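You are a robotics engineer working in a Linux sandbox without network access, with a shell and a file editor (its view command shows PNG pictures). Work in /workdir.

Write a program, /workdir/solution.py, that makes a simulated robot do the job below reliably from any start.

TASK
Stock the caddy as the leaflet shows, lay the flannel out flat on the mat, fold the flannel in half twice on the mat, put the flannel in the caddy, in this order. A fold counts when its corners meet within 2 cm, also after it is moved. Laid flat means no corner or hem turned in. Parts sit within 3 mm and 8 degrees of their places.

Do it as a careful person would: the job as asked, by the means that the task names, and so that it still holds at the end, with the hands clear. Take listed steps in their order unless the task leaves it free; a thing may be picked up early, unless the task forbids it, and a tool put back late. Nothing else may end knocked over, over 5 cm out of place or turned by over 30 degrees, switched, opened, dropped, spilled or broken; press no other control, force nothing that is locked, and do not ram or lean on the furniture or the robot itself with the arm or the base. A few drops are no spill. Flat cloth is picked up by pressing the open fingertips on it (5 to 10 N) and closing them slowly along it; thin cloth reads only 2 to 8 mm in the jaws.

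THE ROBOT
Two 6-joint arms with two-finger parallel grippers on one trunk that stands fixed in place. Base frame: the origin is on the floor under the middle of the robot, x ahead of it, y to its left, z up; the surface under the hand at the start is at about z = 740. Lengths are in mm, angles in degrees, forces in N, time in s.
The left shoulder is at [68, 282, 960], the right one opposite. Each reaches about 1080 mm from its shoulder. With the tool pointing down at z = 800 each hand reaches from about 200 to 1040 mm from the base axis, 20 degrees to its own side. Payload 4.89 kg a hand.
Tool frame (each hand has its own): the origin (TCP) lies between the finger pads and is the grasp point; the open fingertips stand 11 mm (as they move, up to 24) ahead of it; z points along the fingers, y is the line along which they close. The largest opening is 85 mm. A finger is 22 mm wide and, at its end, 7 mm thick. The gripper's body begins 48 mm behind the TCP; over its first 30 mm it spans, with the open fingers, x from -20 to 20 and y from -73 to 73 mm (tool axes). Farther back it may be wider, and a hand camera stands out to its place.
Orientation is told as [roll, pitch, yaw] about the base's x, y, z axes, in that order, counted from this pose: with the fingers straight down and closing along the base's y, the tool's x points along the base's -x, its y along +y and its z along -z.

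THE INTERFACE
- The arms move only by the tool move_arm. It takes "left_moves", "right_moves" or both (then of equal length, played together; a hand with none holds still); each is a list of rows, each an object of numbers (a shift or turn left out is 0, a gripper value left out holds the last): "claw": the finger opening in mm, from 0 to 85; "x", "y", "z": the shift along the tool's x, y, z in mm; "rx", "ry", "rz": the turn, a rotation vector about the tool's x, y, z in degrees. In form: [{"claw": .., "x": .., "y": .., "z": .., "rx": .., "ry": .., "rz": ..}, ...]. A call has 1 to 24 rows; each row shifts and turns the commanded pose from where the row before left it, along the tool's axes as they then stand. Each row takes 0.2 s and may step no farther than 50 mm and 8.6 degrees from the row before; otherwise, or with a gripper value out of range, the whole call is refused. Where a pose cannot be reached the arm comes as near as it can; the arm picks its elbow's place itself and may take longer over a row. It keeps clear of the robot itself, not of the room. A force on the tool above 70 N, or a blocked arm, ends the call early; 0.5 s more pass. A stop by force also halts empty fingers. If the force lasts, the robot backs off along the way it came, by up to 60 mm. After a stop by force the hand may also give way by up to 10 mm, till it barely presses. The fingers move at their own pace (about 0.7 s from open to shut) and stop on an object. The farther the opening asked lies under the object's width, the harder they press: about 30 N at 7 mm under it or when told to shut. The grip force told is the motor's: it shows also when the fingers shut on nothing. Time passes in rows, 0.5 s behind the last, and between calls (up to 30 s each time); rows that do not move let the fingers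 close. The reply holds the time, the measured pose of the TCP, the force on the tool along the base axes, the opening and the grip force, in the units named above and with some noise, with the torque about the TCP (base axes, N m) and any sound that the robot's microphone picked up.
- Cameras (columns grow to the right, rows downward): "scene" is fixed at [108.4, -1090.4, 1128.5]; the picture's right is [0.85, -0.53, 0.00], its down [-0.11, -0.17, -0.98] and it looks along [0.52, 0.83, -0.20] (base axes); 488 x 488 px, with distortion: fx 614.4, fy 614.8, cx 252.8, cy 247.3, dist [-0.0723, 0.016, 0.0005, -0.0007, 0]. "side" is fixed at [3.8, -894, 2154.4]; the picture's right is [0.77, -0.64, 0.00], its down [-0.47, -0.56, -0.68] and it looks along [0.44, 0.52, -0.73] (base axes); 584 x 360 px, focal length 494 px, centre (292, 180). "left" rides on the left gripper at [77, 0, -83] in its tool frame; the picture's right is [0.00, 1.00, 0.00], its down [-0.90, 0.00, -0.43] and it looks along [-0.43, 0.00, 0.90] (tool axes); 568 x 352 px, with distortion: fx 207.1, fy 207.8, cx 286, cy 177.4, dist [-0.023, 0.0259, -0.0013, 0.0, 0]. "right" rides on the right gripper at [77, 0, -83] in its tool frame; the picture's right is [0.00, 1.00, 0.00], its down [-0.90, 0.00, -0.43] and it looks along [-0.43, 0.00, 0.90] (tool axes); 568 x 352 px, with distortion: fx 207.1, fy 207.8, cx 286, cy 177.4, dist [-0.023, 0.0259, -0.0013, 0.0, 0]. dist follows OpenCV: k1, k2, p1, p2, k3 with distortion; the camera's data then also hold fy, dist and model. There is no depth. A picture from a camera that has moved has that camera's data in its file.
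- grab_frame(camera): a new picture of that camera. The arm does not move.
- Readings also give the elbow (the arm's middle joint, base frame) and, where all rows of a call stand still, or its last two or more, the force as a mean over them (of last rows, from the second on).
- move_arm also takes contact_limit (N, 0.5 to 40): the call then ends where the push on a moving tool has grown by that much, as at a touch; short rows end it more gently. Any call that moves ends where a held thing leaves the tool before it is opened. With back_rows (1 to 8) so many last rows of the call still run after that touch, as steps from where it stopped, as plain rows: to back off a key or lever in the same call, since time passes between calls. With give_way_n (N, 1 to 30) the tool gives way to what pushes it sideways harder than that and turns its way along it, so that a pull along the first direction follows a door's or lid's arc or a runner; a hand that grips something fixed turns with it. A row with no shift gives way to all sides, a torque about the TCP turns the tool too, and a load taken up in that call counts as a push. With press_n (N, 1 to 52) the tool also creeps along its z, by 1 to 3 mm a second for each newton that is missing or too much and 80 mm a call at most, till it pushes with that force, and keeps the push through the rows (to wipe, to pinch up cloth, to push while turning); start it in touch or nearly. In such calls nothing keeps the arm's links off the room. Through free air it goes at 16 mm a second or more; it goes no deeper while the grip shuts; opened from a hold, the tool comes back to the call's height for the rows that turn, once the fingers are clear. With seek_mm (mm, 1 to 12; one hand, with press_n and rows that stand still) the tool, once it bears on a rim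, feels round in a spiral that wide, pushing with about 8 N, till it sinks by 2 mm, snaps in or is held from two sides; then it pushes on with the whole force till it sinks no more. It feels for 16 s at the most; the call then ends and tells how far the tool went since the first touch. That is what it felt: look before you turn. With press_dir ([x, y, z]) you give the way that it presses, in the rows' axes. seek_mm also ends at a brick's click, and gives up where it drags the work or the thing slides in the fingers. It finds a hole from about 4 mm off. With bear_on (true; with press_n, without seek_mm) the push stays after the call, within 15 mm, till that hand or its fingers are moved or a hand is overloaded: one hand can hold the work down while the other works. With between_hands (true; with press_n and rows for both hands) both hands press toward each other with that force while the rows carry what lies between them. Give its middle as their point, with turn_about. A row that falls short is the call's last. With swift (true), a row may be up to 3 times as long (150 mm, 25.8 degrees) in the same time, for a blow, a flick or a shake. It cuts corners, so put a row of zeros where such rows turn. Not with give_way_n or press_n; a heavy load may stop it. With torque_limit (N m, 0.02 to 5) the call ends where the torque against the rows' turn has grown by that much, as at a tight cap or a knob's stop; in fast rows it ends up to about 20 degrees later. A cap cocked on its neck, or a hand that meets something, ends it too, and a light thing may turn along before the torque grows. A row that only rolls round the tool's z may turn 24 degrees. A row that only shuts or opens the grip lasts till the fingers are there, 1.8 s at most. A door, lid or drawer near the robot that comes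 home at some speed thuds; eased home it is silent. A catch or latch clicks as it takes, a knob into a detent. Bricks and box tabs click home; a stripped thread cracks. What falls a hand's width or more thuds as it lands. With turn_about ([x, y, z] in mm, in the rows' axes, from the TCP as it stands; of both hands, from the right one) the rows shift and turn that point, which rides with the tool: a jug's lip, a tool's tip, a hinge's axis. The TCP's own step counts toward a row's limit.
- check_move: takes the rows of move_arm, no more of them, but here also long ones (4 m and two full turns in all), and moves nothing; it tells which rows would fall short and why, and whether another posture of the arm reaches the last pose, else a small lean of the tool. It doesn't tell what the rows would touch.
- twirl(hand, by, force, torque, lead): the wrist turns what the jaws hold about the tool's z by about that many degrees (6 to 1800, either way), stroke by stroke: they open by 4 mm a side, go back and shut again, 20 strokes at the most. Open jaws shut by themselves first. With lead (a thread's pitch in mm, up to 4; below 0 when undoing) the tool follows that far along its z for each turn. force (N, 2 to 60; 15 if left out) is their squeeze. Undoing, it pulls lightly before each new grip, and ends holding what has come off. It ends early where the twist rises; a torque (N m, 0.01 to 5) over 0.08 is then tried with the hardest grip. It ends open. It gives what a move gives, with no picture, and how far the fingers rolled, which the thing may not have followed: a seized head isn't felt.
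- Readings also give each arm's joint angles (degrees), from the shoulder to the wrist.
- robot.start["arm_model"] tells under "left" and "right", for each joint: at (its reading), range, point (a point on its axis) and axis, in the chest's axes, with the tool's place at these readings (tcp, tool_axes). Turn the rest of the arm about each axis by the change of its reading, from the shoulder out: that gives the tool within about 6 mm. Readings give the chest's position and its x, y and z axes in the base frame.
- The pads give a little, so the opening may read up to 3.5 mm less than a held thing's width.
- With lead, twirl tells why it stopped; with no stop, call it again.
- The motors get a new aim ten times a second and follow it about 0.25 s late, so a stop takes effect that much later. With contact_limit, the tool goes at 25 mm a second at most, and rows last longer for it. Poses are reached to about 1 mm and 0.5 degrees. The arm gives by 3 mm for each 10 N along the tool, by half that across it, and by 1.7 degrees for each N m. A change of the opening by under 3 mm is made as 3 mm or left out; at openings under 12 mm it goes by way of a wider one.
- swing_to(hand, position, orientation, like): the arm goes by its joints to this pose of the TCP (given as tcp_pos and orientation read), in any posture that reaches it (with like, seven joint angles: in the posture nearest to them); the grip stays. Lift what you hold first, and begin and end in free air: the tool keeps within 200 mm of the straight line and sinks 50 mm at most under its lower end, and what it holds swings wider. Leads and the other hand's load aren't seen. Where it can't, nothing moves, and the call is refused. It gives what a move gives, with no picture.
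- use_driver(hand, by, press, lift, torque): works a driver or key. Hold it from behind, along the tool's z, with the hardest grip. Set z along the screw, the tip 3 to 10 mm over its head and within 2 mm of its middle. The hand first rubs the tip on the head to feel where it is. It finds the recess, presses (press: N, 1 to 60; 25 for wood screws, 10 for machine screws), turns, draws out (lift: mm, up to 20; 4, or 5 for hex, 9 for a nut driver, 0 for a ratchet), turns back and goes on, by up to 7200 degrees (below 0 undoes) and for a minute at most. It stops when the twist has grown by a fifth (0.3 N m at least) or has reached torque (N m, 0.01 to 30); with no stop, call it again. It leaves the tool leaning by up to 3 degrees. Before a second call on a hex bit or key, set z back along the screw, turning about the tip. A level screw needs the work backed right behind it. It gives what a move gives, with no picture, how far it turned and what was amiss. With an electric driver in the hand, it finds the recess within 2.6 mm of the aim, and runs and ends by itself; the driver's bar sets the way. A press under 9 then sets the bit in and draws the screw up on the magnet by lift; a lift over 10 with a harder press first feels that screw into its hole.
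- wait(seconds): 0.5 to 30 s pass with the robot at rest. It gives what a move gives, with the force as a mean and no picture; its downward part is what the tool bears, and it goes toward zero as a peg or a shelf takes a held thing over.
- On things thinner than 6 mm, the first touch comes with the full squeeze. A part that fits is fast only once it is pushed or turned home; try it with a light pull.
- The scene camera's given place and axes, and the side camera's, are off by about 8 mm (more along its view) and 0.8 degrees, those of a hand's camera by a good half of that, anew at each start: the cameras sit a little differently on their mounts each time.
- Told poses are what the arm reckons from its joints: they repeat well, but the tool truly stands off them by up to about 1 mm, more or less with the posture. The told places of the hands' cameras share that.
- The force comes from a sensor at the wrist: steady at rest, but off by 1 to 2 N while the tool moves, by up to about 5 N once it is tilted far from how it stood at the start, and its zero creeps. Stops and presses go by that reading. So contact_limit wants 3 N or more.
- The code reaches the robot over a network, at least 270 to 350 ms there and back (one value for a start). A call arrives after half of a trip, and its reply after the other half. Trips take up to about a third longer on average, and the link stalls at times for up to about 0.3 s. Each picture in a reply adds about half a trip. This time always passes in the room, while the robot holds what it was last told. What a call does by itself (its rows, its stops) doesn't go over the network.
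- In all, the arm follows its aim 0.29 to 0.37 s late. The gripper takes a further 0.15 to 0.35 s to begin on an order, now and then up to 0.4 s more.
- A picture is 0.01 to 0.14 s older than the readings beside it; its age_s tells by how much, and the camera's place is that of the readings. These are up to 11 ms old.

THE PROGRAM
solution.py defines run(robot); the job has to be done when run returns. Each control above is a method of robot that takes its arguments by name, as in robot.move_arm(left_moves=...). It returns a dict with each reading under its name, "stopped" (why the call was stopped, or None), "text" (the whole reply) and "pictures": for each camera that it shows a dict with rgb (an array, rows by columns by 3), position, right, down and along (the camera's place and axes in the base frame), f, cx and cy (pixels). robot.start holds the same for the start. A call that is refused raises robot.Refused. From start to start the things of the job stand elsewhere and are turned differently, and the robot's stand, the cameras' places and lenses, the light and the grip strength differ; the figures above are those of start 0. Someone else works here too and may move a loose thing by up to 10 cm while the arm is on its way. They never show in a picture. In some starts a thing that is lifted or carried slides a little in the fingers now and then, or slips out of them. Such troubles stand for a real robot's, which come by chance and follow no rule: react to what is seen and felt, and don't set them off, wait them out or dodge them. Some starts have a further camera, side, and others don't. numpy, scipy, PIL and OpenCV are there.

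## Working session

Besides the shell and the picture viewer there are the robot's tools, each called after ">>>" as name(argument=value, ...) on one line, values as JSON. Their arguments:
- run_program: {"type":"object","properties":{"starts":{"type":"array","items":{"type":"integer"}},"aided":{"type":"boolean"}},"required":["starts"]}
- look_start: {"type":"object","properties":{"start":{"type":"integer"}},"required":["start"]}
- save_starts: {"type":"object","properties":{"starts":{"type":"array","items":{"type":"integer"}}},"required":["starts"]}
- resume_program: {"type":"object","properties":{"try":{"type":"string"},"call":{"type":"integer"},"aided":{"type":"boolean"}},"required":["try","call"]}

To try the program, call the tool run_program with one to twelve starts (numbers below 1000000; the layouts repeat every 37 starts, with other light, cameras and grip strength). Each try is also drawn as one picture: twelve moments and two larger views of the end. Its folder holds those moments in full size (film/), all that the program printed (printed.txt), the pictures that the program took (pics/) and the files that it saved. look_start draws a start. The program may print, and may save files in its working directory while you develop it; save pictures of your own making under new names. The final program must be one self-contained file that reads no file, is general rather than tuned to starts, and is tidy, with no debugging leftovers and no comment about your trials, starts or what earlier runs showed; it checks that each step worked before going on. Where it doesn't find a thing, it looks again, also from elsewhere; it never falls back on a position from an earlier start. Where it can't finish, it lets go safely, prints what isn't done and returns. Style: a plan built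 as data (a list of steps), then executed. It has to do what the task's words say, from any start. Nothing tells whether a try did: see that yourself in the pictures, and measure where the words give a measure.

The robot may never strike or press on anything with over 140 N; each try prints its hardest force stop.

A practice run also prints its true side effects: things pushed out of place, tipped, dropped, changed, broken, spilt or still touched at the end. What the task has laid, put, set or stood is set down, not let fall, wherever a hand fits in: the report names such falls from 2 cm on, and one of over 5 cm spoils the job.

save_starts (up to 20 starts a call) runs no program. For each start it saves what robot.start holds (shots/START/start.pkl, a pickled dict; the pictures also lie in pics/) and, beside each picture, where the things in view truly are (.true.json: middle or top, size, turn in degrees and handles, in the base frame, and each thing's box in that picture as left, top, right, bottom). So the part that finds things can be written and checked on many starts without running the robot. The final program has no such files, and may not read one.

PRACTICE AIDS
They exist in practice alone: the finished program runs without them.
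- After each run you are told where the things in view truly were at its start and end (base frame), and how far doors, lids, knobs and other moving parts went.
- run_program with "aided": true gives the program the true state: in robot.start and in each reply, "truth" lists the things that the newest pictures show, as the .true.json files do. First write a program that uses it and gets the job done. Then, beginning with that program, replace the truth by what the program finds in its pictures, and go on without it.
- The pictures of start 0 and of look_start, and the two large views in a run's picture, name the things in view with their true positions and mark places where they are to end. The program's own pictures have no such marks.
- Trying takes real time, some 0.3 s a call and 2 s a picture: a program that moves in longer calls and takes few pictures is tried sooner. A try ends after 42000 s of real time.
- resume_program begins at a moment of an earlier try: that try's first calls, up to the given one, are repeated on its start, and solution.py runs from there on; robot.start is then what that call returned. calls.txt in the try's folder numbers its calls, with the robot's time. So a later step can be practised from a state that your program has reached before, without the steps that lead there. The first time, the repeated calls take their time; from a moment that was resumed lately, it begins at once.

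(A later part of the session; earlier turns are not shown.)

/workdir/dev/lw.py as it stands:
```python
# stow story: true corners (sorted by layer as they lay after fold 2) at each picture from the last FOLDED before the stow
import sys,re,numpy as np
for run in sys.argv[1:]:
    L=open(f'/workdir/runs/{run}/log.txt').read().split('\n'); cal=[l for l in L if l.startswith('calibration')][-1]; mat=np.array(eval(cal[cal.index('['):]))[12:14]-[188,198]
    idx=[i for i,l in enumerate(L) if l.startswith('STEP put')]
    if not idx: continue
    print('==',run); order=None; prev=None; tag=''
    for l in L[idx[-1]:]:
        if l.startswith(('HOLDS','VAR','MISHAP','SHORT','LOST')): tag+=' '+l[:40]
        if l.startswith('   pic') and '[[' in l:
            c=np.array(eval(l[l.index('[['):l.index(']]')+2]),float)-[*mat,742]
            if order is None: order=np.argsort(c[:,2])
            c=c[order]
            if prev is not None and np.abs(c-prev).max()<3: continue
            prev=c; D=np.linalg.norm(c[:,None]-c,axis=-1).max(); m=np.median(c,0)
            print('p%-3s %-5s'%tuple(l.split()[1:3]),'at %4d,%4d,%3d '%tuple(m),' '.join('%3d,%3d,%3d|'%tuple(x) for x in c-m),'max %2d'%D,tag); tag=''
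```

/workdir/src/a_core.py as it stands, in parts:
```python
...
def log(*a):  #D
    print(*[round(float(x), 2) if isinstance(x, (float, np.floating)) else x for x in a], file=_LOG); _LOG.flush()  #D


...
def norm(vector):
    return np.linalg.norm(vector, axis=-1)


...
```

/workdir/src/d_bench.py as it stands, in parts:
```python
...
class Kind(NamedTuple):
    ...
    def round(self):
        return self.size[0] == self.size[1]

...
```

```bash
cd /workdir; python dev/lw.py $(ls runs | grep "^05[0-3]_") 2>&1 | cut -c1-150 | awk '/^==/{n=0} {n++; if(n<=9) print}' | head -190
```

```text
== 050_start11
p105 left  at  104,  56,  5    1, -2, -4|  -1,  2, -2|   4, 16,  2|  -3, -3, 16| max 25 
p106 left  at  104,  56,  3    1, -2, -2|  -1,  2,  0|   4, 12,  0| -10, -2, 17| max 26  HOLDS faces 6.8 8.8 [15. 22.]
p108 left  at  176,  57,  2   -1, -3, -1|   1,  3, -1|   3,  3,  1| -12, -7, 17| max 24 
p110 scene at  126,  57, 59   -4, -4,  0|  -3,  5,  0|   3,  4,  0|  20, -4, 18| max 30 
p111 left  at  202,-222,  5   -2, -2,  0|   2,  4,  0|   4,  2,  0| -10, -6, 17| max 24 
== 050_start16
p108 left  at  106,  50,  6   -1,  2, -3|  -3,  0, -2|   1, -1,  2|   8,  0,  3| max 12 
p109 left  at  104,  51,  6    1,  1, -3|  -1, -2, -1|  -2, -1,  1|   8,  1,  4| max 10  HOLDS faces 4.4 9.2 [13.2 20.2]
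p111 left  at  180,  54,  5   -2,  0, -3|   2,  2, -1|  -5, -4,  1|   4,  0,  5| max 11 
p113 scene at  143,  56, 58   -6,  0,  0|   0,  1, -1|   0, -6, 10|   6,  0,  0| max 13 
p114 left  at  206,-222,  9   -5,  0, -3|   3,  2, -1|  -3, -3,  1|   5,  0,  4| max 13 
== 050_start19
p131 left  at   97,  58, 14    4,  3, -6|   1, -2, -4|  -1, -4,  4|  -5,  2, 15| max 23 
p132 left  at   95,  57, 13    5,  4, -5|   3, -1, -3|  -3, -4,  3|  -8,  1, 13| max 23  HOLDS faces 4.3 10.7 [21.9 28.9]
p134 left  at  169,  60, 14    5,  7, -5|   9,  3, -3|  -5, -5,  3|  -9, -3, 12| max 25 
p136 scene at  137,  59, 66   -9, 12, -7|  -3,  5,-10|   3, -5,  7|  10, -5, 12| max 32 
p137 left  at  196,-223, 17    4,  8, -6|  11,  3, -4|  -4, -5,  4|  -7, -3, 13| max 26 
== 050_start2
p114 left  at  104,  44, 10    0, -2, -9|   0,  1, -8|  -1, -1,  8|   1,  5,  9| max 19 
p115 left  at   97,  40,  9    0,  0, -8|   0,  0, -6|  -3,  0,  6|   0,  5,  8| max 18  HOLDS faces 9.2 13.2 [18. 27.]
p117 left  at  164,  39,  8   -6,  0, -7|  -3, -9, -7|   5,  1,  7|   3,  0,  7| max 20 
p119 scene at  135,  42, 77  -14,  0, -4|  -7,-15,  1|   7,  2,  0|   8,  0,  0| max 22 
p120 left  at  189,-235, 12  -10, -2, -7|  -3, -7, -7|   3,  2,  7|   6,  4,  8| max 23 
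== 050_start21
p95  left  at  107,  45,  3   -1,  3, -2|  -1,  0,  0|   8,  0,  0|   1, -2,  1| max  9 
p96  left  at  106,  46,  4    0,  2, -2|   0, -2,  0|   7,  2,  0|  -6, -3,  2| max 14  HOLDS faces 5.6 8.1 [ 8. 15.]
p98  left  at  177,  46,  4   -3,  0, -2|   3,  0, -1|   5,  0,  1|  -5, -5,  1| max 12 
p100 scene at  134,  47, 57   -7, -1,  2|   0,  1, -2|   2,  2, -4|   0, -5, 12| max 17 
p101 left  at  206,-221,  6   -6,  0, -1|   4,  1,  0|   7,  0,  0|  -4, -7,  1| max 14 
== 050_start22
p94  left  at  102,  57,  8    1,  1, -7|   2, -1, -2|  -1,  6,  2|  -2, -5,  8| max 17 
p95  left  at  102,  57,  8    1,  1, -7|   2, -1, -2|  -1,  6,  2|  -6, -5,  7| max 17  HOLDS faces 4.0 8.4 [18.1 28.1]
p97  left  at  161,  56,  9    0,  2, -2|   4, -2, -3|   0,  5,  2|  -1, -9,  8| max 16 
p99  scene at  109,  57, 66   -8,  4, -2|  -2, -4, -6|   2, 10,  2|   7, -7,  7| max 21 
p100 left  at  191,-223,  9   -5,  2, -2|   3, -2, -1|   5,  3,  1|  -3,-10,  7| max 16 
p102 left  at  193,-223,  7   -6,  2, -2|   2, -2, -2|   4,  3,  2|  -2,-10,  7| max 15 
== 050_start6
p96  left  at  102,  49, 18    4, -1,-17|   0, -7, -7|   0,  3,  7|  -8,  1,  8| max 28 
p97  left  at  100,  50, 18    6, -1,-17|   1, -7, -6|  -1,  5,  7| -11,  1,  6| max 29  HOLDS faces 9.2 9.9 [17.8 26.8]
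p99  left  at  179,  79,  8  -38,-13, -5|  19, 13, -4|  26, 25,  9| -19,-25,  4| max 76 
p101 scene at  141,  86, 49  -39,-20, 16|  -7, 20,-24|   7, 37,-16|   7,-26, 33| max 80 
p102 left  at  210,-188, 12  -25,-22, -7|  18, 22, -3|  25, 45,  8| -18,-31,  3| max 87 
p107 left  at   59,  36,  3   53, 46,  2|  -2,-10, -2|   2,-28,  5| -14, 10, -2| max 90  MISHAP run:1822 < stow:1774 < check_fold HOLDS left 6.4 MISHA
p109 right at  153, 158,  3  -42,-51, -2|  40,-18, -2| 185,192, 29| -40, 18,  2| max 335  HOLDS left 4.8
p110 left  at  152, 157,  2  -41,-51, -1|  41,-18, -1| 174,196, 14| -42, 18,  1| max 328 
== 050_start7
p94  left  at  111,  59,  7    0,  0, -6|  -3,  0, -4|   0, -3,  4|   6,  0,  4| max 12 
p95  left  at  107,  58,  7    1,  0, -6|  -1,  0, -4|  -4, -2,  4|   2,  1,  6| max 12  HOLDS faces 4.8 6.3 [9. 9.]
p97  left  at  174,  60,  7  -15, 11, -6|   0, -2, -5|   0, -4,  5|   7,  2,  5| max 27 
p99  scene at  121,  59, 60  -25, 19,  8|  -8, -2, -4|  17, -1,  4|   8,  1, -4| max 47 
p100 left  at  204,-221, 12  -18, 11, -7|   0, -2, -6|   0, -4,  6|   5,  2,  6| max 29 
== 052_start11
p104 left  at  107,  50,  7    0,  1, -6|   0,  0, -5|   2,  0,  5|  -2, -1,  8| max 15 
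p105 left  at  106,  51,  8    1,  1, -6|   0,  0, -5|   0,  0,  5|  -8, -4,  7| max 16  HOLDS faces 4.0 6.4 [18. 24.]
p107 left  at  176,  50,  6   -1,  3, -5|   2,  0, -4|   1,  0,  4|  -6, -6,  8| max 17 
p109 scene at  127,  54, 59   -5,  6, -1|  -6, -2, -3|   5,  2,  1|  14, -5, 12| max 26 
p110 left  at  198,-224, 13    2,  3, -8|   9, -2, -7|  -2,  2,  7|  -3, -5, 15| max 26 
p113 right at  203,-225, 10   -3,  4, -5|   4, -1, -4|   3,  1,  4|  -4, -6,  8| max 16 
== 052_start14
p104 left  at  104,  47,  5   -6,  0, -4|   4,  7, -2|  -1, -1,  2|   1,  0,  6| max 13 
p105 left  at   92,  41,  4   -3,  1, -3|   7,  7, -1|  -1, -1,  1|   1, -1,  6| max 13  HOLDS faces 4.4 9.6 [18.1 24.1]
p107 left  at  167,  45,  5  -18,  8, -4|   4,  1, -2|  -2, -3,  2|   2, -1,  6| max 24 
p109 scene at  119,  46, 73  -22, 14, 12|  -1,  2, -8|   1, -2,  0|   7, -3,  0| max 36 
p110 left  at  190,-227,  7  -23, 13, -2|   3,  3, -2|  -2, -3,  2|   2, -3,  7| max 31 
== 052_start24
p134 left  at  103,  50,  5    0,  4, -4|   0, -1, -1|   2,  0,  1|   0,  0,  3| max  8 
p135 left  at  100,  49,  5    2,  5, -4|   1,  0,  0|  -1,  0,  0|  -4, -1,  3| max 12  HOLDS faces 4.8 12.2 [22.6 26.6]
p137 left  at  177,  54,  5    3, 11, -3|   5,  4,  0|  -3, -4,  0|  -5, -8,  3| max 21 
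p139 scene at  127,  56, 59  -17, 13, -5|   0,  2, -6|   0, -2,  5|   8, -8, 12| max 38 
p140 left  at  206,-226,  9    2, 10, -4|   7,  4,  0|  -2, -4,  0|  -4, -7,  3| max 19 
== 052_start25
p102 left  at  104,  52,  6    1,  0, -1|  -1,  0,  0|   3,  1,  0|  -5,  0,  5| max  9 
p103 left  at  104,  53,  8    1,  1, -1|  -1, -1,  0|   1,  2,  0| -15, -2,  3| max 17  HOLDS faces 3.6 4.8 [27.1 30.1]
p105 left  at  180,  55,  7    1,  6, -2|   1,  1,  0|  -1, -1,  0| -15, -3,  7| max 20 
p107 scene at  142,  53, 63  -14,  7, -5|  -2, -1, -2|   2, -1,  2|   8,  1, 20| max 34 
p108 left  at  201,-226, 12   -1,  6, -3|   2,  1, -1|   1, -1,  1| -14, -2, 10| max 20 
p111 right at  202,-226, 10   -1,  6, -3|   3,  1,  0|   1, -1,  0| -15, -4,  6| max 19 
== 052_start3
p107 left  at  105,  39,  4   -3,  1, -3|  -2,  2, -1|   4, -1,  1|   2, -1,  5| max 10 
p108 left  at  100,  39,  5    0,  1, -4|   2,  2,  0|   0, -1,  0|  -3, -2,  3| max  8  HOLDS faces 5.6 6.0 [ 9.6 19.6]
p110 left  at  169,  38,  2   -1,  5, -1|   3,  1,  0|   1, -1,  0|  -1, -3,  5| max 11 
p112 scene at  128,  42, 65   -9,  8, -1|  -2,  0, -5|   2,  0,  1|  11, -5,  7| max 26 
p113 left  at  196,-230,  6   -3,  6, -1|   2,  1,  0|   1, -1,  0|  -1, -4,  5| max 13 
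== 052_start6
p108 left  at  106,  56,  2   -2,  0, -1|   1,  0,  0|   5,  2,  0|  -1, -2,  7| max 10 
p109 left  at  103,  55,  3    0,  0, -2|   2,  0, -1|   0,  1,  1|  -9, -1,  6| max 14  HOLDS faces 3.9 11.5 [19.6 23.6]
p111 left  at  175,  55,  2    1, 12, -1|   1,  0, -1|  -1,  0,  1|  -7, -1,  8| max 17 
p113 scene at  129,  57, 65  -14, 17,-11|  -1, -3, -2|   1, -1,  2|  19,  1,  9| max 43 
p114 left  at  202,-226,  6    1, 18, -1|   0,  0, -1|   0,  0,  1|  -7, -2,  9| max 24 
== 052_start7
p102 left  at  100,  51,  5    2,  0, -4|  -2,  0, -1|   4,  4,  1|  -3, -3,  5| max 11 
p103 left  at   89,  49,  5    1,  0, -4|  -1,  0, -1|   3,  4,  1|  -4, -3,  5| max 12  HOLDS faces 12.3 9.6 [30. 32.]
p105 left  at  156,  45,  5    0,  2, -4|  -2, -2, -2|   5,  4,  2|   0, -4,  7| max 13 
p107 scene at  122,  49, 77   -8,  4, -1|  -3, -4,  1|   3,  6, -2|  13, -5,  6| max 25 
p108 left  at  181,-234,  9    0,  2, -4|  -1, -2, -2|   5,  6,  2|   0, -2,  6| max 11 
== 053_start1
p116 left  at   99,  57,  2    8, -1, -1|   1,  5,  0|  -5,  0,  0|  -1,  0,  5| max 14 
p117 left  at   90,  56,  2    8,  0,  0|   3,  5,  0|  -3,  0, -1|  -3,  0,  6| max 13  HOLDS faces 9.9 10.8 [30. 32.]
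p119 scene at  -52,  36,-59    2, -2, -8|  -2,  8, -3|  -4,  2,  3|   5, -3,  5| max 16 
p120 left  at   41,  35,  5   -5, -1,  0|  -4,  6,  0|   4,  1,  2|   9, -4, -3| max 17 
p122 scene at  -68,-218,-61    3, -2, -9|  -3,  6, -4|  -4,  2,  4|   7, -5,  5| max 17 
p123 left  at   80,-221, 10   -5, -1, -1|  -5,  6,  1|   5,  1,  2|  10, -5, -3| max 19 
== 053_start13
p103 left  at  104,  53,  3    0,  2, -2|  -1,  1, -1|   4, -1,  1|   0, -2,  6| max  9 
p104 left  at  103,  54,  3    0,  1, -2|   0,  0, -1|   2,  0,  1|  -4, -4,  6| max 11  HOLDS faces 4.4 6.4 [16.5 25.5]
p106 scene at  -65,  31,-76  -14,  7,  1|  -1,  0, -1|   1,  0, -1|  10, -7, 10| max 30 
p107 left  at   25,  36,  5    0,  4,  9|   0,  0,  2|   0,  0, -2|  12, -8, -2| max 21 
p109 scene at  -68,-227,-76  -14,  8,  0|  -1,  0, -1|   1,  0,  0|   8, -7,  9| max 29 
p110 left  at   66,-221,  9   -1,  5,  9|  -2,  0,  1|   1,  0, -2|  12, -7, -1| max 21 
== 053_start19
p152 left  at  106,  54,  6    0,  0, -5|   0,  0, -1|   7,  0,  1|   0, -3,  5| max 11 
p153 left  at  106,  54,  9    1,  1, -8|  -1,  0, -2|   4,  0,  2|  -8, -5,  3| max 15  HOLDS faces 5.5 8.4 [21.6 24.6]
p155 scene at  -58,  33,-77  -10,  0,  1|  -2,  2, -1|   2,  0, -4|   6, -2,  8| max 18 
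p156 left  at   24,  34,  2    0,  0,  9|   0,  1,  1|   0,  0, -1|  12, -5, -1| max 16 
p158 scene at  -63,-223,-77  -10,  0,  1|  -2,  3, -1|   2,  0, -3|   7, -2,  9| max 18 
p159 left  at   59,-221,  6   -1,  0,  9|   0,  0,  1|   0,  0, -1|  13, -6, -1| max 18 
== 053_start2
p136 left  at   99,  42,  4   -3, -3, -3|   2,  1, -1|   8,  4,  1|  -2, -1, 13| max 16 
p137 left  at   92,  40,  4   -2, -2, -3|   2,  0, -1|   6,  4,  1|  -3,  0, 12| max 16  HOLDS faces 10.5 12.8 [22.4 31.4]
p139 scene at  -56,  28,-64  -16, -3,  8|  -2,  0, -9|   2, 10, -6|  13,  0,  6| max 29 
p140 left  at   42,  24,  3    4, -2, 10|  -9,  0,  1|  -4, 10, -1|   7,  0, -2| max 19 
p142 scene at  -53,-226,-65  -19, -1,  8|  -1,  1,-11|   1, 10, -5|   6, -1,  5| max 27 
p143 left  at   77,-226,  7    3, -1,  9| -10,  0,  1|  -3,  9, -1|   8,  0, -2| max 18 
== 053_start20
p120 left  at   99,  65,  4   -4, -1, -1|   1,  3,  0|  -1, -2,  0|   1,  1,  2| max  6 
p121 left  at   89,  66,  4   -1,  0,  0|   3,  2,  0|   0, -3,  0|   0,  0,  2| max  7  HOLDS faces 7.7 12.5 [33.4 32.4]
p123 scene at  -67,  33,-59   -5,  0, -1|   0, 10, -5|   0, -2,  1|   3,  0,  2| max 14 
p124 left  at   52,  30,  5   -2,  2,  4| -10, 13, -4|   2, -2,  1|   5, -2, -1| max 21 
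p126 scene at  -65,-222,-59   -5,  1, -2|  -1, 11, -5|   1, -5,  2|   4, -1,  2| max 17 
p127 left  at   86,-224,  9   -4,  3,  6| -11, 14, -4|   4, -3,  1|   7, -4, -1| max 27 
p129 right at   87,-224,  9   -4,  3,  7|  -9, 13, -1|   4, -3,  1|   7, -4, -1| max 24 
p130 right at   86,-225,  9   -3,  3,  2|  -9, 13, -3|   3, -3,  1|   6, -4, -1| max 23 
== 053_start4
p134 left  at  109,  53,  6    0,  6, -5|  -1,  0, -2|   0,  0,  2|   5,  0,  2| max 11 
p135 left  at  108,  55,  8    0,  4, -7|   0, -2, -2|  -4,  0,  2|   2,  0,  3| max 11  HOLDS faces 4.0 6.0 [12.4 13.4]
p137 scene at  -58,  36,-77  -20,  5,  2|  -4, -7, -2|   4,  3,  5|   4, -3, -2| max 25 
p138 left  at   25,  37,  3    1,  7, 11|  -1, -5,  2|   9,  1, -2|  -1, -1, -2| max 17 
p140 scene at  -63,-217,-78  -18,  5,  2|  -2, -7, -2|   2,  2,  4|   5, -2, -2| max 25 
p141 left  at   62,-219,  9    0,  9, 11|  -1, -3,  3|  11,  0, -3|   0,  0, -4| max 21 
== 053_start6
p119 left  at  103,  54,  6   -1,  0, -5|   1,  0, -4|   3, -3,  4|  -1,  1,  7| max 12 
p120 left  at   97,  51,  6    0,  0, -5|   0,  0, -4|   0, -4,  4|  -4,  0,  6| max 11  HOLDS faces 8.1 13.1 [23.5 30. ]
p122 scene at  -60,  35,-71  -15,  8, -6|  -7,  2,-10|   7, -9,  6|   7, -2,  9| max 31 
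p123 left  at   27,  37,  3   -7, 11,  9| -10,  6,  1|   7,-10, -1|  13, -6, -2| max 28 
p125 scene at  -62,-225,-70  -14, 11, -6|  -4,  6,-10|   4, -9,  6|   7, -6, 10| max 32 
p126 left  at   66,-223,  7   -9, 11, 10| -10,  6,  2|   9, -7, -2|  16, -6, -2| max 33 
p131 left  at   58, 135,  2  -23, -1, -1|  -1,  6,  1|   1,-25, -1|  13,  1,  1| max 37  MISHAP run:1860 < stow:1802 < check_tray HOLDS left 5.5
p133 right at  263, 246, 10   90, 53,  6|  62, 27, -1| -71,-77,  0| -62,-27,  0| max 207  HOLDS left 3.9
```

```bash
cd /workdir; python dev/ls.py 056_start1 056_start6 056_start24 056_start0 056_start18 | cut -c1-190
```

```text
== 056_start1
         [lay ]
  11 p0    207, 329, 21|  181, 237,  1|  174, 104,  1|  260, 235,  1| 0.18 HEM 204.19 0.18 22.44
         hL3.7 T344 hL2.5 T415 hR1.9 triangle hL2.8 edge
 165 p9     51,   7,  1|  231,  28, 24|  252, 307, 12|   18, 315, 11| 0.65 HEM 307.38 0.68 12.37
         hF1.9,1.6 fling
 236 p16    18,  37,  1|  334,  45,  1|  329, 352,  1|   17, 349, 10| 0.98 FLAT? 1.03 [317.6 311.2 314. 314.7] 3.4 [3.3 5.6 4.4 0.9]
         IRON IRON IRON IRON
 279 p17    18,  37,  1|  334,  41,  1|  329, 352,  1|   16, 350,  7| 0.98 FLAT? 1.02 [317.5 310.7 312.4 315. ] 1.87 [3.3 5.8 4. 0.3]
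         [fold] hF1.9,7.8
 365 p28   275,  56,  6|  -25,  74, 10|  -34,  64,-11|  276,  58,  1| 0.51 FOLDED [320.2 159.4 315.6 157.7] [7.4 4.1 3.5 7.4] 
         [fold] SHORT !fold_again<take_by_faces<go !fold_again<take_by_faces<go
== 056_start6
         [lay ]
  11 p0    212, 259, 11|  185, 160,  1|  182,  28,  1|  249, 169,  2| 0.18 HEM 206.74 0.19 22.96
         hL2.3 T357 hL2.3 T398 hR3.7 triangle hL7.1 edge
 173 p9    106,   8,  1|  231,  44, 22|  205, 333,  3|   19, 306,  8| 0.64 HEM 304.25 0.68 15.75
         hR8.5 hL2.1 edge
 218 p12    53,  41, 11|  238,  55,  2|  229, 358, 12|   54, 348,  8| 0.73 HEM 308.01 0.76 4.37
         hF2.1,2.1 fling
 304 p20    14,  34,  2|  326,  46, 19|  324, 358,  2|    9, 350,  4| 1.0 FLAT? 1.04 [316. 316.4 315.9 316.8] 4.61 [1.4 1.7 5.4 0.8]
         IRON IRON IRON IRON
 347 p21    14,  34,  3|  330,  43, 10|  324, 359,  2|    9, 350,  4| 1.0 FLAT? 1.04 [316.5 316.6 318.5 316.6] 3.04 [1.3 0.4 7.8 0.9]
         [fold] hF2.1,2.1 !fold_once !fold_once
== 056_start24
         [lay ]
  11 p0    263, 245, 13|  221, 165,  1|  199,  26,  1|  289, 148,  1| 0.18 HEM 204.55 0.2 24.36
         hL4.8 T359 hL2.6 T373 hL4.8 T382 hR3.5 triangle hL1.9 edge
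 211 p11    67,  17,  1|  250,  23, 13|  249, 321,  6|   17, 317, 11| 0.64 HEM 300.71 0.66 20.33
         hR2.6 hL1.9 edge
 262 p14    63,  44,  1|  244,  43,  3|  227, 344,  2|   93, 351,  6| 0.64 HEM 304.61 0.67 4.47
         hF1.9,1.9 fling
 337 p21     7,  31,  2|  320,  37, 17|  328, 344,  2|   12, 346,  7| 0.99 FLAT? 1.03 [316.7 310.2 313.1 314.8] 3.07 [0.3 1. 1.2 1.3]
         IRON IRON IRON IRON
 381 p22     7,  31,  1|  321,  32, 11|  328, 344,  1|   12, 346,  7| 0.99 FLAT? 1.03 [314.5 311. 315. 315.5] 2.28 [0.7 1.7 2.3 1.1]
         [fold] hF1.9,1.6 !fold_once !fold_once
== 056_start0
         [lay ]
  10 p0    195, 287,  9|  122, 224,  1|   46, 109,  1|  177, 185,  2| 0.18 HEM 188.92 0.19 12.22
         hL0.4 hL3.6 T341 hL2.9 T357 hL4.0 T412 hR3.2 triangle hL2.2 edge
 226 p12    53,  41,  9|  224,  31,  5|  242, 310, 16|   49, 342,  1| 0.64 HEM 302.4 0.66 8.96
         hF2.2,8.6 fling
 308 p20    24,  44, 11|  290,  59,  1|  311, 338,  7|    7, 352,  1| 0.96 FLAT? 1.0 [311.9 297.9 320.7 323.1] 12.7 [11.7 15.2 14.5 3. ]
         hR2.2 hL2.5 edge
 360 p23    65,  19,  7|  220,  37, 10|  243, 339,  3|   65, 319,  2| 0.71 HEM 302.21 0.75 5.83
         hF3.2,2.2 fling
 456 p32    11,  31,  1|  321,  60,  1|  296, 373,  5|   22, 329, 13| 0.98 FLAT? 1.01 [321.8 316.1 298.5 315.8] 6.83 [ 7.5 7.7 3.3 14.2]
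         hR2.9 hL0.0 hL2.9 edge
 513 p36    75,  22,  9|  233,  40, 10|  211, 340, 12|   43, 329,  1| 0.65 HEM 304.26 0.69 8.16
         !spread
== 056_start18
         [lay ]
  12 p0    288, 324,  9|  207, 270,  1|  130, 174,  1|  257, 219,  1| 0.18 HEM 167.3 0.2 23.94
         hL3.2 T356 hL2.4 T384 hL3.6 T329 hL2.8 T353 hL3.2 T409 hR3.2 triangle hL2.4 edge
 284 p15   242,  41,  1|  117,  64, 15|   25, 324,  8|  238, 338,  2| 0.56 HEM 265.49 0.6 30.21
         hR0.8 hR3.6 hL2.4 edge
 342 p19    91,   5,  9|  234,  41, 15|  234, 308,  3|   88, 317,  4| 0.63 HEM 310.17 0.66 14.42
         hR3.2 hL1.5 edge
 393 p22    98,  53, 16|  231,  38,  6|  233, 343,  3|   60, 333,  1| 0.7 HEM 286.78 0.75 7.07
         hF2.8,2.4 fling
 486 p31    15,  58, 12|  308,  37,  2|  300, 353,  8|   10, 338,  3| 0.95 FLAT? 0.99 [313. 313.5 295.6 315.2] 3.37 [15.7 4. 0.8 6.6]
         !spread
```

```bash
cd /workdir; for s in 1 6 24; do echo "== $s"; awk '/STEP fold the flannel in half/{f=1} f' runs/056_start$s/log.txt | grep -v "^   t .* n [0-9]*   [LR]" | cut -c1-260 | tail -32; done
```

```text
== 1
STEP fold the flannel in half 279.3
   t 285.0 w 12 n 4 {'press_n': 5.5}  R [677.3 158.1 767.5   0.4  -0.1  44.9] F[0.2 0.3 4.2] o13.6 g0.1 L [676.7 440.3 767.6  -0.1   0.2 -44.9] F[-0.9  0.4  5.2] o14.3 g0.0
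   t 287.4 w 22 n 7 {'press_n': 5.5}  R [635.1 156.7 767.3   0.5  -0.2  44.9] F[ 3.2 -0.5  4.9] o13.9 g1.2 L [634.8 440.9 767.2   0.4   0.2 -44.9] F[5.1 0.3 5.2] o14.9 g1.5
   pic 18 left [[619, 455, 748], [624, 142, 741], [940, 145, 743], [934, 461, 743]] 748.0 1.0
ENDS [-19.5  37.6] [-22.5 348.6]
   t 298.6 w 13 n 4 {'press_n': 5.5}  R [673.9 176.  767.4  -0.4  -0.1  44.9] F[-0.5 -0.4  5.5] o13.9 g0.1 L [673.5 423.1 767.3   0.1  -0.1 -45.1] F[-1.7  0.6  8. ] o13.9 g0.2
   t 300.6 w 19 n 5 {'press_n': 5.5}  R [647.2 176.4 767.4  -0.1   0.   44.9] F[ 2.8 -0.2  3.6] o14.3 g0.7 L [650.2 423.1 767.2   0.5  -0.1 -45.1] F[4.7 0.5 5.8] o13.9 g0.2
   pic 19 left [[596, 454, 746], [605, 144, 730], [917, 144, 743], [912, 460, 743]] 747.0 0.99
ENDS [-46.5  40.1] [-48.5 347.1]
HOLDS faces 1.9 7.8 [21.5 19.5]
   pic 20 left [[601, 457, 757], [605, 144, 743], [910, 141, 743], [911, 458, 743]] 757.0 0.99
   pic 21 right [[601, 457, 757], [605, 144, 743], [910, 141, 743], [911, 458, 743]] 757.0 0.99
   pic 22 right [[912, 213, 824], [617, 221, 815], [608, 173, 718], [907, 159, 743]] 827.0 0.51
   pic 23 left [[912, 213, 824], [617, 221, 815], [608, 173, 718], [907, 159, 743]] 827.0 0.51
LOWER [-58.5  64. ] [264.5  56. ] [np.float64(7.6), np.float64(2.2)]
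   pic 24 right [[922, 215, 827], [625, 221, 816], [610, 171, 730], [919, 164, 743]] 828.0 0.51
   pic 25 left [[922, 215, 827], [625, 221, 816], [610, 171, 730], [919, 164, 743]] 828.0 0.51
LOWER [-43.2  62. ] [275.9  60. ] [np.float64(5.0), np.float64(1.4)]
   pic 26 left [[917, 177, 777], [620, 184, 767], [610, 170, 730], [919, 164, 743]] 778.0 0.5
   pic 27 right [[917, 178, 777], [620, 185, 767], [610, 170, 730], [919, 164, 743]] 778.0 0.5
OVERVIEW
   pic 28 left [[919, 162, 748], [618, 180, 752], [609, 170, 731], [920, 164, 743]] 755.0 0.51
FOLDED [320.2 159.4 315.6 157.7] [7.4 4.1 3.5 7.4] [[-38.0, 62.0], [282.0, 56.0], [278.0, 215.0], [-38.0, 220.0]]
STEP fold the flannel in half again 365.4
   pic 29 left [[919, 162, 748], [618, 180, 752], [609, 170, 731], [920, 164, 743]] 755.0 0.51
ENDS [-42.1  59.1] [-41.1 216.1]
   t 383.2 w 15 n 1  stopped in row 1 (right hand): the held thing left the tool; the commanded pose is now the measured one L [600.2 307.3 758.4  47.1 -24.8  79.9] F[ 2.   2.1 -1.6] o16.1 g0.2 R [600.1 178.4 757.1  43.5  38.3 106.4] F[ 1.1 -2.2 -0.6] o16.1 g0
SHORT stopped in row 1 (right hand): the held thing left the tool; the commanded pose is now the measured one
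MISHAP run:1964 < fold_again:1835 < take_by_faces:1575 < go:1357
MISHAP run:1964 < fold_again:1835 < take_by_faces:1575 < go:1357

   pic 30 scene [[919, 162, 748], [617, 179, 752], [609, 170, 741], [920, 164, 743]] 755.0 0.51
== 6
STEP fold the flannel in half 347.4
   t 353.5 w 12 n 4 {'press_n': 5.5}  R [624.6 204.7 767.8   0.   -0.1  45. ] F[-0.5 -1.3  5.4] o13.6 g0.0 L [623.3 488.8 767.5   0.   -0.1 -44.7] F[-2.5  0.   8.8] o14.0 g0.1
   t 355.9 w 21 n 7 {'press_n': 5.5}  R [585.5 203.7 767.4   0.4  -0.2  45. ] F[ 3.  -1.   4.9] o14.5 g1.6 L [586.4 489.5 767.3   0.5  -0.1 -44.8] F[ 3.9 -0.7  5.3] o14.5 g1.6
   pic 22 left [[888, 509, 744], [886, 194, 752], [571, 191, 743], [572, 506, 741]] 754.0 1.0
ENDS [-23.5  35. ] [-17.5 349. ]
   t 366.6 w 11 n 4 {'press_n': 5.5}  R [620.6 222.8 767.6  -0.5   0.2  44.9] F[-1.   0.   4.2] o14.5 g0.0 L [628.6 472.7 767.3   0.1   0.  -44.8] F[-1.6  0.   6.6] o14.5 g0.1
   t 368.6 w 16 n 5 {'press_n': 5.5}  R [598.8 222.1 767.5  -0.3   0.3  44.9] F[ 3.2 -1.1  5.1] o14.7 g1.2 L [600.8 472.8 767.3   0.6   0.  -44.8] F[4.3 0.  5.6] o14.7 g0.3
   pic 23 left [[863, 515, 744], [869, 199, 753], [554, 191, 744], [548, 504, 737]] 754.0 0.99
ENDS [-43.5  36. ] [-41.5 347. ]
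HOLDS faces 2.1 2.1 [14.5 16.5]
   pic 24 left [[861, 515, 744], [866, 199, 752], [553, 191, 748], [550, 504, 757]] 757.0 0.99
   pic 25 right [[861, 515, 744], [866, 199, 752], [553, 191, 748], [550, 504, 757]] 757.0 0.99
   pic 26 right [[874, 208, 745], [561, 203, 750], [550, 269, 818], [865, 265, 823]] 823.0 0.53
   pic 27 left [[874, 208, 745], [561, 203, 750], [550, 269, 818], [865, 265, 823]] 823.0 0.53
LOWER [-26.5  47. ] [281.5  51. ] [np.float64(1.0), np.float64(2.8)]
   pic 28 right [[855, 208, 746], [547, 209, 726], [532, 267, 818], [847, 265, 826]] 826.0 0.52
   pic 29 left [[855, 208, 746], [547, 209, 726], [532, 267, 818], [847, 265, 825]] 825.0 0.52
LOWER [-63.3  54. ] [263.7  51. ] [np.float64(5.1), np.float64(2.8)]
   pic 30 right [[872, 210, 747], [560, 202, 750], [546, 268, 817], [860, 265, 827]] 827.0 0.52
   pic 31 left [[872, 210, 747], [560, 202, 750], [546, 268, 817], [860, 265, 827]] 827.0 0.52
LOWER [-29.9  46. ] [280.1  52. ] [np.float64(1.4), np.float64(2.2)]
   pic 32 right [[855, 210, 747], [547, 210, 726], [531, 268, 817], [845, 265, 826]] 826.0 0.53
   pic 33 left [[855, 210, 747], [547, 210, 726], [531, 268, 817], [845, 265, 826]] 826.0 0.53
LOWER [-63.9  56. ] [264.1  53. ] [np.float64(4.5), np.float64(1.4)]
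MISHAP run:1962 < fold_once:1831
MISHAP run:1962 < fold_once:1831

   pic 34 scene [[855, 210, 747], [547, 210, 726], [531, 237, 935], [846, 236, 947]] 947.0 0.29
== 24
STEP fold the flannel in half 381.4
   t 387.5 w 10 n 4 {'press_n': 5.5}  R [669.4 202.  767.8   0.1  -0.   45. ] F[-1.8 -2.   7. ] o14.1 g0.1 L [673.6 485.2 768.1   0.1  -0.1 -44.7] F[-2.  -0.6  8.7] o13.4 g0.0
   t 389.8 w 24 n 6 {'press_n': 5.5}  R [635.9 201.3 767.7   0.4  -0.   45. ] F[3.5 0.4 5. ] o14.4 g1.0 L [635.4 486.5 767.6   0.6  -0.1 -44.7] F[ 4.2 -0.5  5.1] o14.4 g1.8
   pic 23 left [[621, 187, 741], [623, 502, 748], [938, 504, 743], [937, 190, 753]] 755.0 1.0
ENDS [-22.5  31.8] [-20.5 344.8]
   t 400.5 w 14 n 4 {'press_n': 5.5}  R [671.9 219.1 767.5  -0.2  -0.1  44.9] F[1.  0.1 5.1] o14.4 g0.4 L [675.2 468.8 767.7  -0.3  -0.  -44.8] F[-1.3 -0.7  7.6] o13.4 g0.1
   t 402.6 w 17 n 5 {'press_n': 5.5}  R [648.8 218.7 767.4  -0.1  -0.1  44.9] F[ 2.3 -0.5  4.2] o14.4 g0.5 L [649.9 468.3 767.7   0.    0.  -44.9] F[ 3.  -0.4  3.6] o14.1 g0.4
   pic 24 left [[604, 186, 739], [600, 500, 746], [914, 507, 743], [920, 193, 753]] 755.0 0.99
ENDS [-41.5  32.3] [-45.5 342.3]
HOLDS faces 1.9 1.6 [18.5 14.5]
   pic 25 left [[605, 186, 748], [603, 500, 753], [914, 507, 743], [918, 193, 753]] 755.0 0.98
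   pic 26 right [[605, 186, 748], [603, 500, 753], [914, 507, 743], [918, 193, 753]] 755.0 0.98
   pic 27 right [[601, 269, 818], [917, 267, 823], [923, 208, 743], [614, 204, 751]] 823.0 0.53
   pic 28 left [[601, 269, 818], [917, 267, 823], [923, 208, 743], [614, 204, 751]] 823.0 0.53
LOWER [-21.5  48. ] [281.5  52. ] [np.float64(1.0), np.float64(5.0)]
   pic 29 right [[579, 267, 818], [895, 266, 823], [897, 205, 743], [591, 212, 725]] 823.0 0.53
   pic 30 left [[579, 267, 818], [895, 266, 823], [897, 205, 743], [591, 212, 725]] 823.0 0.53
LOWER [-64.6  56. ] [256.4  50. ] [np.float64(6.7), np.float64(4.2)]
   pic 31 right [[593, 268, 817], [910, 266, 821], [916, 208, 743], [607, 203, 752]] 821.0 0.53
   pic 32 left [[593, 268, 817], [910, 266, 821], [916, 208, 743], [607, 203, 752]] 821.0 0.53
LOWER [-32.1  48. ] [274.5  52. ] [np.float64(2.8), np.float64(4.6)]
   pic 33 right [[581, 267, 817], [897, 266, 823], [902, 207, 743], [594, 211, 728]] 823.0 0.53
   pic 34 left [[581, 268, 817], [897, 266, 823], [902, 207, 743], [594, 211, 728]] 823.0 0.53
LOWER [-61.2  55. ] [261.8  52. ] [np.float64(6.0), np.float64(5.0)]
MISHAP run:1962 < fold_once:1831
MISHAP run:1962 < fold_once:1831

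   pic 35 scene [[580, 236, 936], [896, 236, 943], [902, 207, 743], [594, 210, 729]] 943.0 0.34
```

```bash
cd /workdir; python - <<'E'
import glob,numpy as np
for f in sorted(glob.glob('runs/05[56]_*/log.txt')):
    L=open(f).read().split('\n')
    for i,l in enumerate(L):
        if l.startswith('LAY triangle'):
            P=[np.array(eval(x[x.index('[['):x.index(']]')+2]),float) for x in L[i:i+25] if x.startswith('   pic') and '[[' in x][:2]
            pr=[x[x.index('L ['):][:90] for x in L[i:i+25] if "'press_n': 5.5" in x]
            if len(P)==2:
                k=np.argsort(-P[0][:,0])[:2]; k=k[np.argsort(P[0][k,2])]
                print(f[5:-8],'gap',np.linalg.norm(P[0][k[0]]-P[0][k[1]]).round(),'z',P[0][k,2]-742,'moves',np.linalg.norm((P[1]-P[0])[k,:2],axis=1).round(),pr[-1:] )
E
grep -h -B1 "^STOWED" runs/055_start{8,9,12}/log.txt | head -3; grep -h "'press_n': 8" runs/056_start{8,9,15}/log.txt | cut -c1-30,90-220
```

```text
055_start12 gap 9.0 z [1. 6.] moves [68.  9.] ['L [805.9 194.5 767.2  -0.1   0.2   0.2] F[-3.6  2.8  7.1] o14.4 g0.8']
055_start15 gap 33.0 z [1. 1.] moves [ 1. 77.] ['L [855.9 380.  768.4   0.3   0.1   0.1] F[0.6 0.9 6.3] o14.4 g0.1']
055_start15 gap 16.0 z [1. 6.] moves [72.  1.] ['L [852.9 397.  768.    0.    0.2  -0.1] F[-3.6  3.8  7.1] o14.0 g1.0']
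055_start16 gap 23.0 z [ 1. 17.] moves [66.  4.] ['L [806.6 205.4 767.4   0.    0.3   0. ] F[-4.6  3.3  6.9] o14.5 g0.7']
055_start17 gap 86.0 z [1. 1.] moves [65.  1.] ['L [821.5 324.3 767.4   0.1   0.1   0. ] F[-2.9  4.2  6.1] o14.3 g0.3']
055_start17 gap 33.0 z [ 1. 23.] moves [ 7. 66.] ['L [817.9 336.9 767.4   0.1   0.1  -0.3] F[-2.7  2.7  6.2] o14.3 g0.0']
055_start18 gap 8.0 z [1. 2.] moves [ 1. 66.] ['L [806.2 245.1 767.7  -0.2   0.2  -0. ] F[-2.6  2.3  5.9] o14.4 g0.2']
055_start18 gap 2.0 z [1. 2.] moves [ 1. 72.] ['L [815.3 242.4 767.9   0.4   0.1  -0.2] F[-2.1  1.9  3.6] o14.4 g0.1']
055_start21 gap 21.0 z [ 1. 11.] moves [66.  4.] ['L [799.6 396.1 767.6   0.1   0.1   0.2] F[-2.5  3.   4.8] o14.0 g0.4']
055_start21 gap 39.0 z [ 1. 15.] moves [ 8. 57.] ['L [807.1 399.2 767.6  -0.2   0.1  -0.1] F[-3.8  3.5  5.2] o14.4 g0.3']
055_start22 gap 12.0 z [ 6. 10.] moves [64.  4.] ['L [793.1 326.3 767.6  -0.1   0.1  -0. ] F[-1.9  2.2  4.5] o14.0 g0.0']
055_start22 gap 6.0 z [1. 5.] moves [84.  1.] ['L [799.5 325.5 767.5   0.3  -0.1  -0.3] F[-3.7  3.9  5.8] o14.4 g0.3']
055_start23 gap 8.0 z [6. 9.] moves [ 1. 64.] ['L [803.4 303.6 767.6   0.3   0.3   0.2] F[-2.   3.1  4.9] o14.0 g0.5']
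055_start25 gap 49.0 z [ 3. 14.] moves [71. 49.] ['L [855.3 251.7 767.6   0.    0.6  -0.3] F[-2.9  2.9  5.4] o13.9 g0.6']
055_start25 gap 36.0 z [ 5. 17.] moves [ 0. 59.] ['L [871.9 235.5 767.5  -0.1   0.1   0.3] F[-2.4  2.6  5.8] o14.5 g1.3']
055_start25 gap 40.0 z [1. 3.] moves [82.  1.] ['L [865.1 246.9 767.6   0.    0.2  -0.3] F[-3.7  2.1  5.1] o13.6 g0.0']
055_start26 gap 62.0 z [1. 5.] moves [ 2. 64.] ['L [809.9 186.5 767.5   0.    0.1   0. ] F[-1.3  3.9  5.4] o13.9 g0.2']
055_start26 gap 8.0 z [1. 1.] moves [71.  4.] ['L [797.9 207.2 767.6  -0.    0.2   0.1] F[-1.7  1.3  3.9] o14.3 g0.2']
055_start8 gap 23.0 z [11. 14.] moves [ 4. 53.] ['L [857.8 400.7 769.3   0.1   0.6   0.2] F[-3.8  2.   6. ] o13.6 g0.8']
055_start9 gap 15.0 z [11. 22.] moves [ 4. 61.] ['L [797.1 193.2 768.   -0.2   0.3  -0.3] F[-2.6  3.8  4.5] o14.4 g0.4']
056_start0 gap 26.0 z [ 1. 19.] moves [ 3. 56.] ['L [795.3 297.9 767.2  -0.3   0.2  -0.1] F[-5.2  3.1  6.1] o13.7 g0.3']
056_start1 gap 17.0 z [1. 5.] moves [68.  1.] ['L [848.6 283.7 767.5   0.    0.2  -0.1] F[-2.5  3.8  3.8] o13.9 g0.6']
056_start13 gap 19.0 z [1. 8.] moves [71.  6.] ['L [855.9 236.7 767.3  -0.2   0.1  -0.1] F[-3.1  3.4  5.4] o14.5 g0.0']
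056_start14 gap 70.0 z [1. 9.] moves [ 0. 69.] ['L [812.9 397.3 768.2   0.1   0.2   0. ] F[-3.7  3.4  4.7] o14.1 g0.4']
056_start14 gap 11.0 z [3. 5.] moves [67.  4.] ['L [818.3 394.4 768.1   0.    0.    0.2] F[-2.8  4.4  5.8] o14.1 g1.0']
056_start15 gap 15.0 z [1. 6.] moves [ 1. 70.] ['L [861.  404.3 768.1   0.2  -0.2   0.1] F[-2.4  2.8  4.7] o14.0 g0.1']
056_start18 gap 67.0 z [ 1. 12.] moves [ 0. 69.] ['L [800.4 251.7 768.   -0.2   0.1  -0. ] F[-3.4  2.5  5.4] o14.4 g0.5']
056_start24 gap 23.0 z [1. 4.] moves [70.  0.] ['L [844.4 349.5 768.1   0.2   0.3   0.1] F[-2.9  3.   4.2] o14.4 g0.0']
056_start3 gap 5.0 z [1. 2.] moves [60. 64.] ['L [805.6 210.2 769.2   0.3   0.3  -0.1] F[-3.   2.7  4.6] o14.8 g0.0']
056_start5 gap 20.0 z [1. 9.] moves [65.  3.] ['L [788.1 271.2 767.6   0.1   0.5   0.3] F[-0.7  2.9  4.6] o14.8 g0.3']
056_start6 gap 30.0 z [3. 5.] moves [63. 13.] ['L [814.5 345.9 767.4   0.2  -0.   -0.1] F[-2.6  3.5  4.6] o14.0 g0.0']
056_start8 gap 8.0 z [1. 3.] moves [65.  0.] ['L [867.4 396.8 768.7  -0.    0.4   0.2] F[-3.8  3.8  6.7] o14.0 g0.0']
056_start9 gap 6.0 z [1. 1.] moves [ 0. 68.] ['L [823.9 184.7 768.   -0.   -0.2  -0.1] F[-3.2  3.8  5.9] o14.4 g0.4']
   t 820.5 w 9 n 13   L [641.5 480.1 998.3  -0.2   0.    0. ] F[ 0.7  0.5 -0.7] o55.2 g0.1 R [819.9  61.4 941.5   3.5   2.3  -0.3] F[ 0.3 -0.7 -0.2] o85.1 g0.0
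STOWED
--
   t 238.6 w 9 n 4 {'press_n':   0.1   0.3  45. ] F[-1.6  0.6  8.7] o0.0 g29.7
   t 247.2 w 12 n 4 {'press_n'55862, 0.9993908270190958]}  L [959.5 245.9 769.    2.   -0.4 -44.5] F[-1.5  0.3  7.2] o0.0 g29.6
   t 256.0 w 11 n 4 {'press_n'57.6 543.9 768.3   0.3   0.   45.2] F[-2.9 -0.4  9.4] o0.0 g29.6
   t 264.7 w 13 n 4 {'press_n'   -0.3   0.1 -45.2] F[-6.9 -2.5 19. ] o0.0 g30.2
   t 405.3 w 19 n 4 {'press_n'72.2 261.5 770.8  -0.1   0.1 -47.3] F[-1.9  0.4 10.7] o0.0 g32.6
   t 289.3 w 8 n 4 {'press_n':  -0.1   0.1  45.9] F[-1.7  0.8  9.1] o0.0 g19.0
   t 297.8 w 10 n 4 {'press_n'915, 0.9945218953682731]}  L [923.5  59.1 768.4   5.9  -2.3 -43.6] F[-1.8  0.2  9. ] o0.0 g18.1
   t 306.4 w 10 n 4 {'press_n'18.3 354.1 767.4  -0.    0.1  46. ] F[-3.  -0.8  9. ] o0.0 g19.3
   t 314.9 w 14 n 4 {'press_n'20.4 351.  767.8  -0.2  -0.2 -44.1] F[0.8 0.5 2.3] o0.0 g18.3
   t 449.0 w 15 n 4 {'press_n'    0.1  -0.  -46.7] F[-0.2 -0.7  8.2] o0.0 g13.3
   t 266.3 w 11 n 4 {'press_n'5   0.   -0.1  45.6] F[-2.2  0.5  9.1] o0.0 g28.6
   t 275.0 w 14 n 4 {'press_n'71, 0.9975640502598243]}  L [969.9 251.9 767.9   4.2  -0.6 -44. ] F[-2.9  0.5 10.3] o0.0 g28.6
   t 283.8 w 13 n 4 {'press_n'5  -0.3   0.1  45.4] F[-3.1 -0.5  8.8] o0.0 g28.9
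   t 292.7 w 10 n 4 {'press_n'6   0.1  -0.2 -44.6] F[-2.4 -0.5 10.1] o0.0 g28.8
   t 431.4 w 11 n 4 {'press_n'6   0.    0.  -47.9] F[-1.8  0.   7.6] o0.0 g28.5
```

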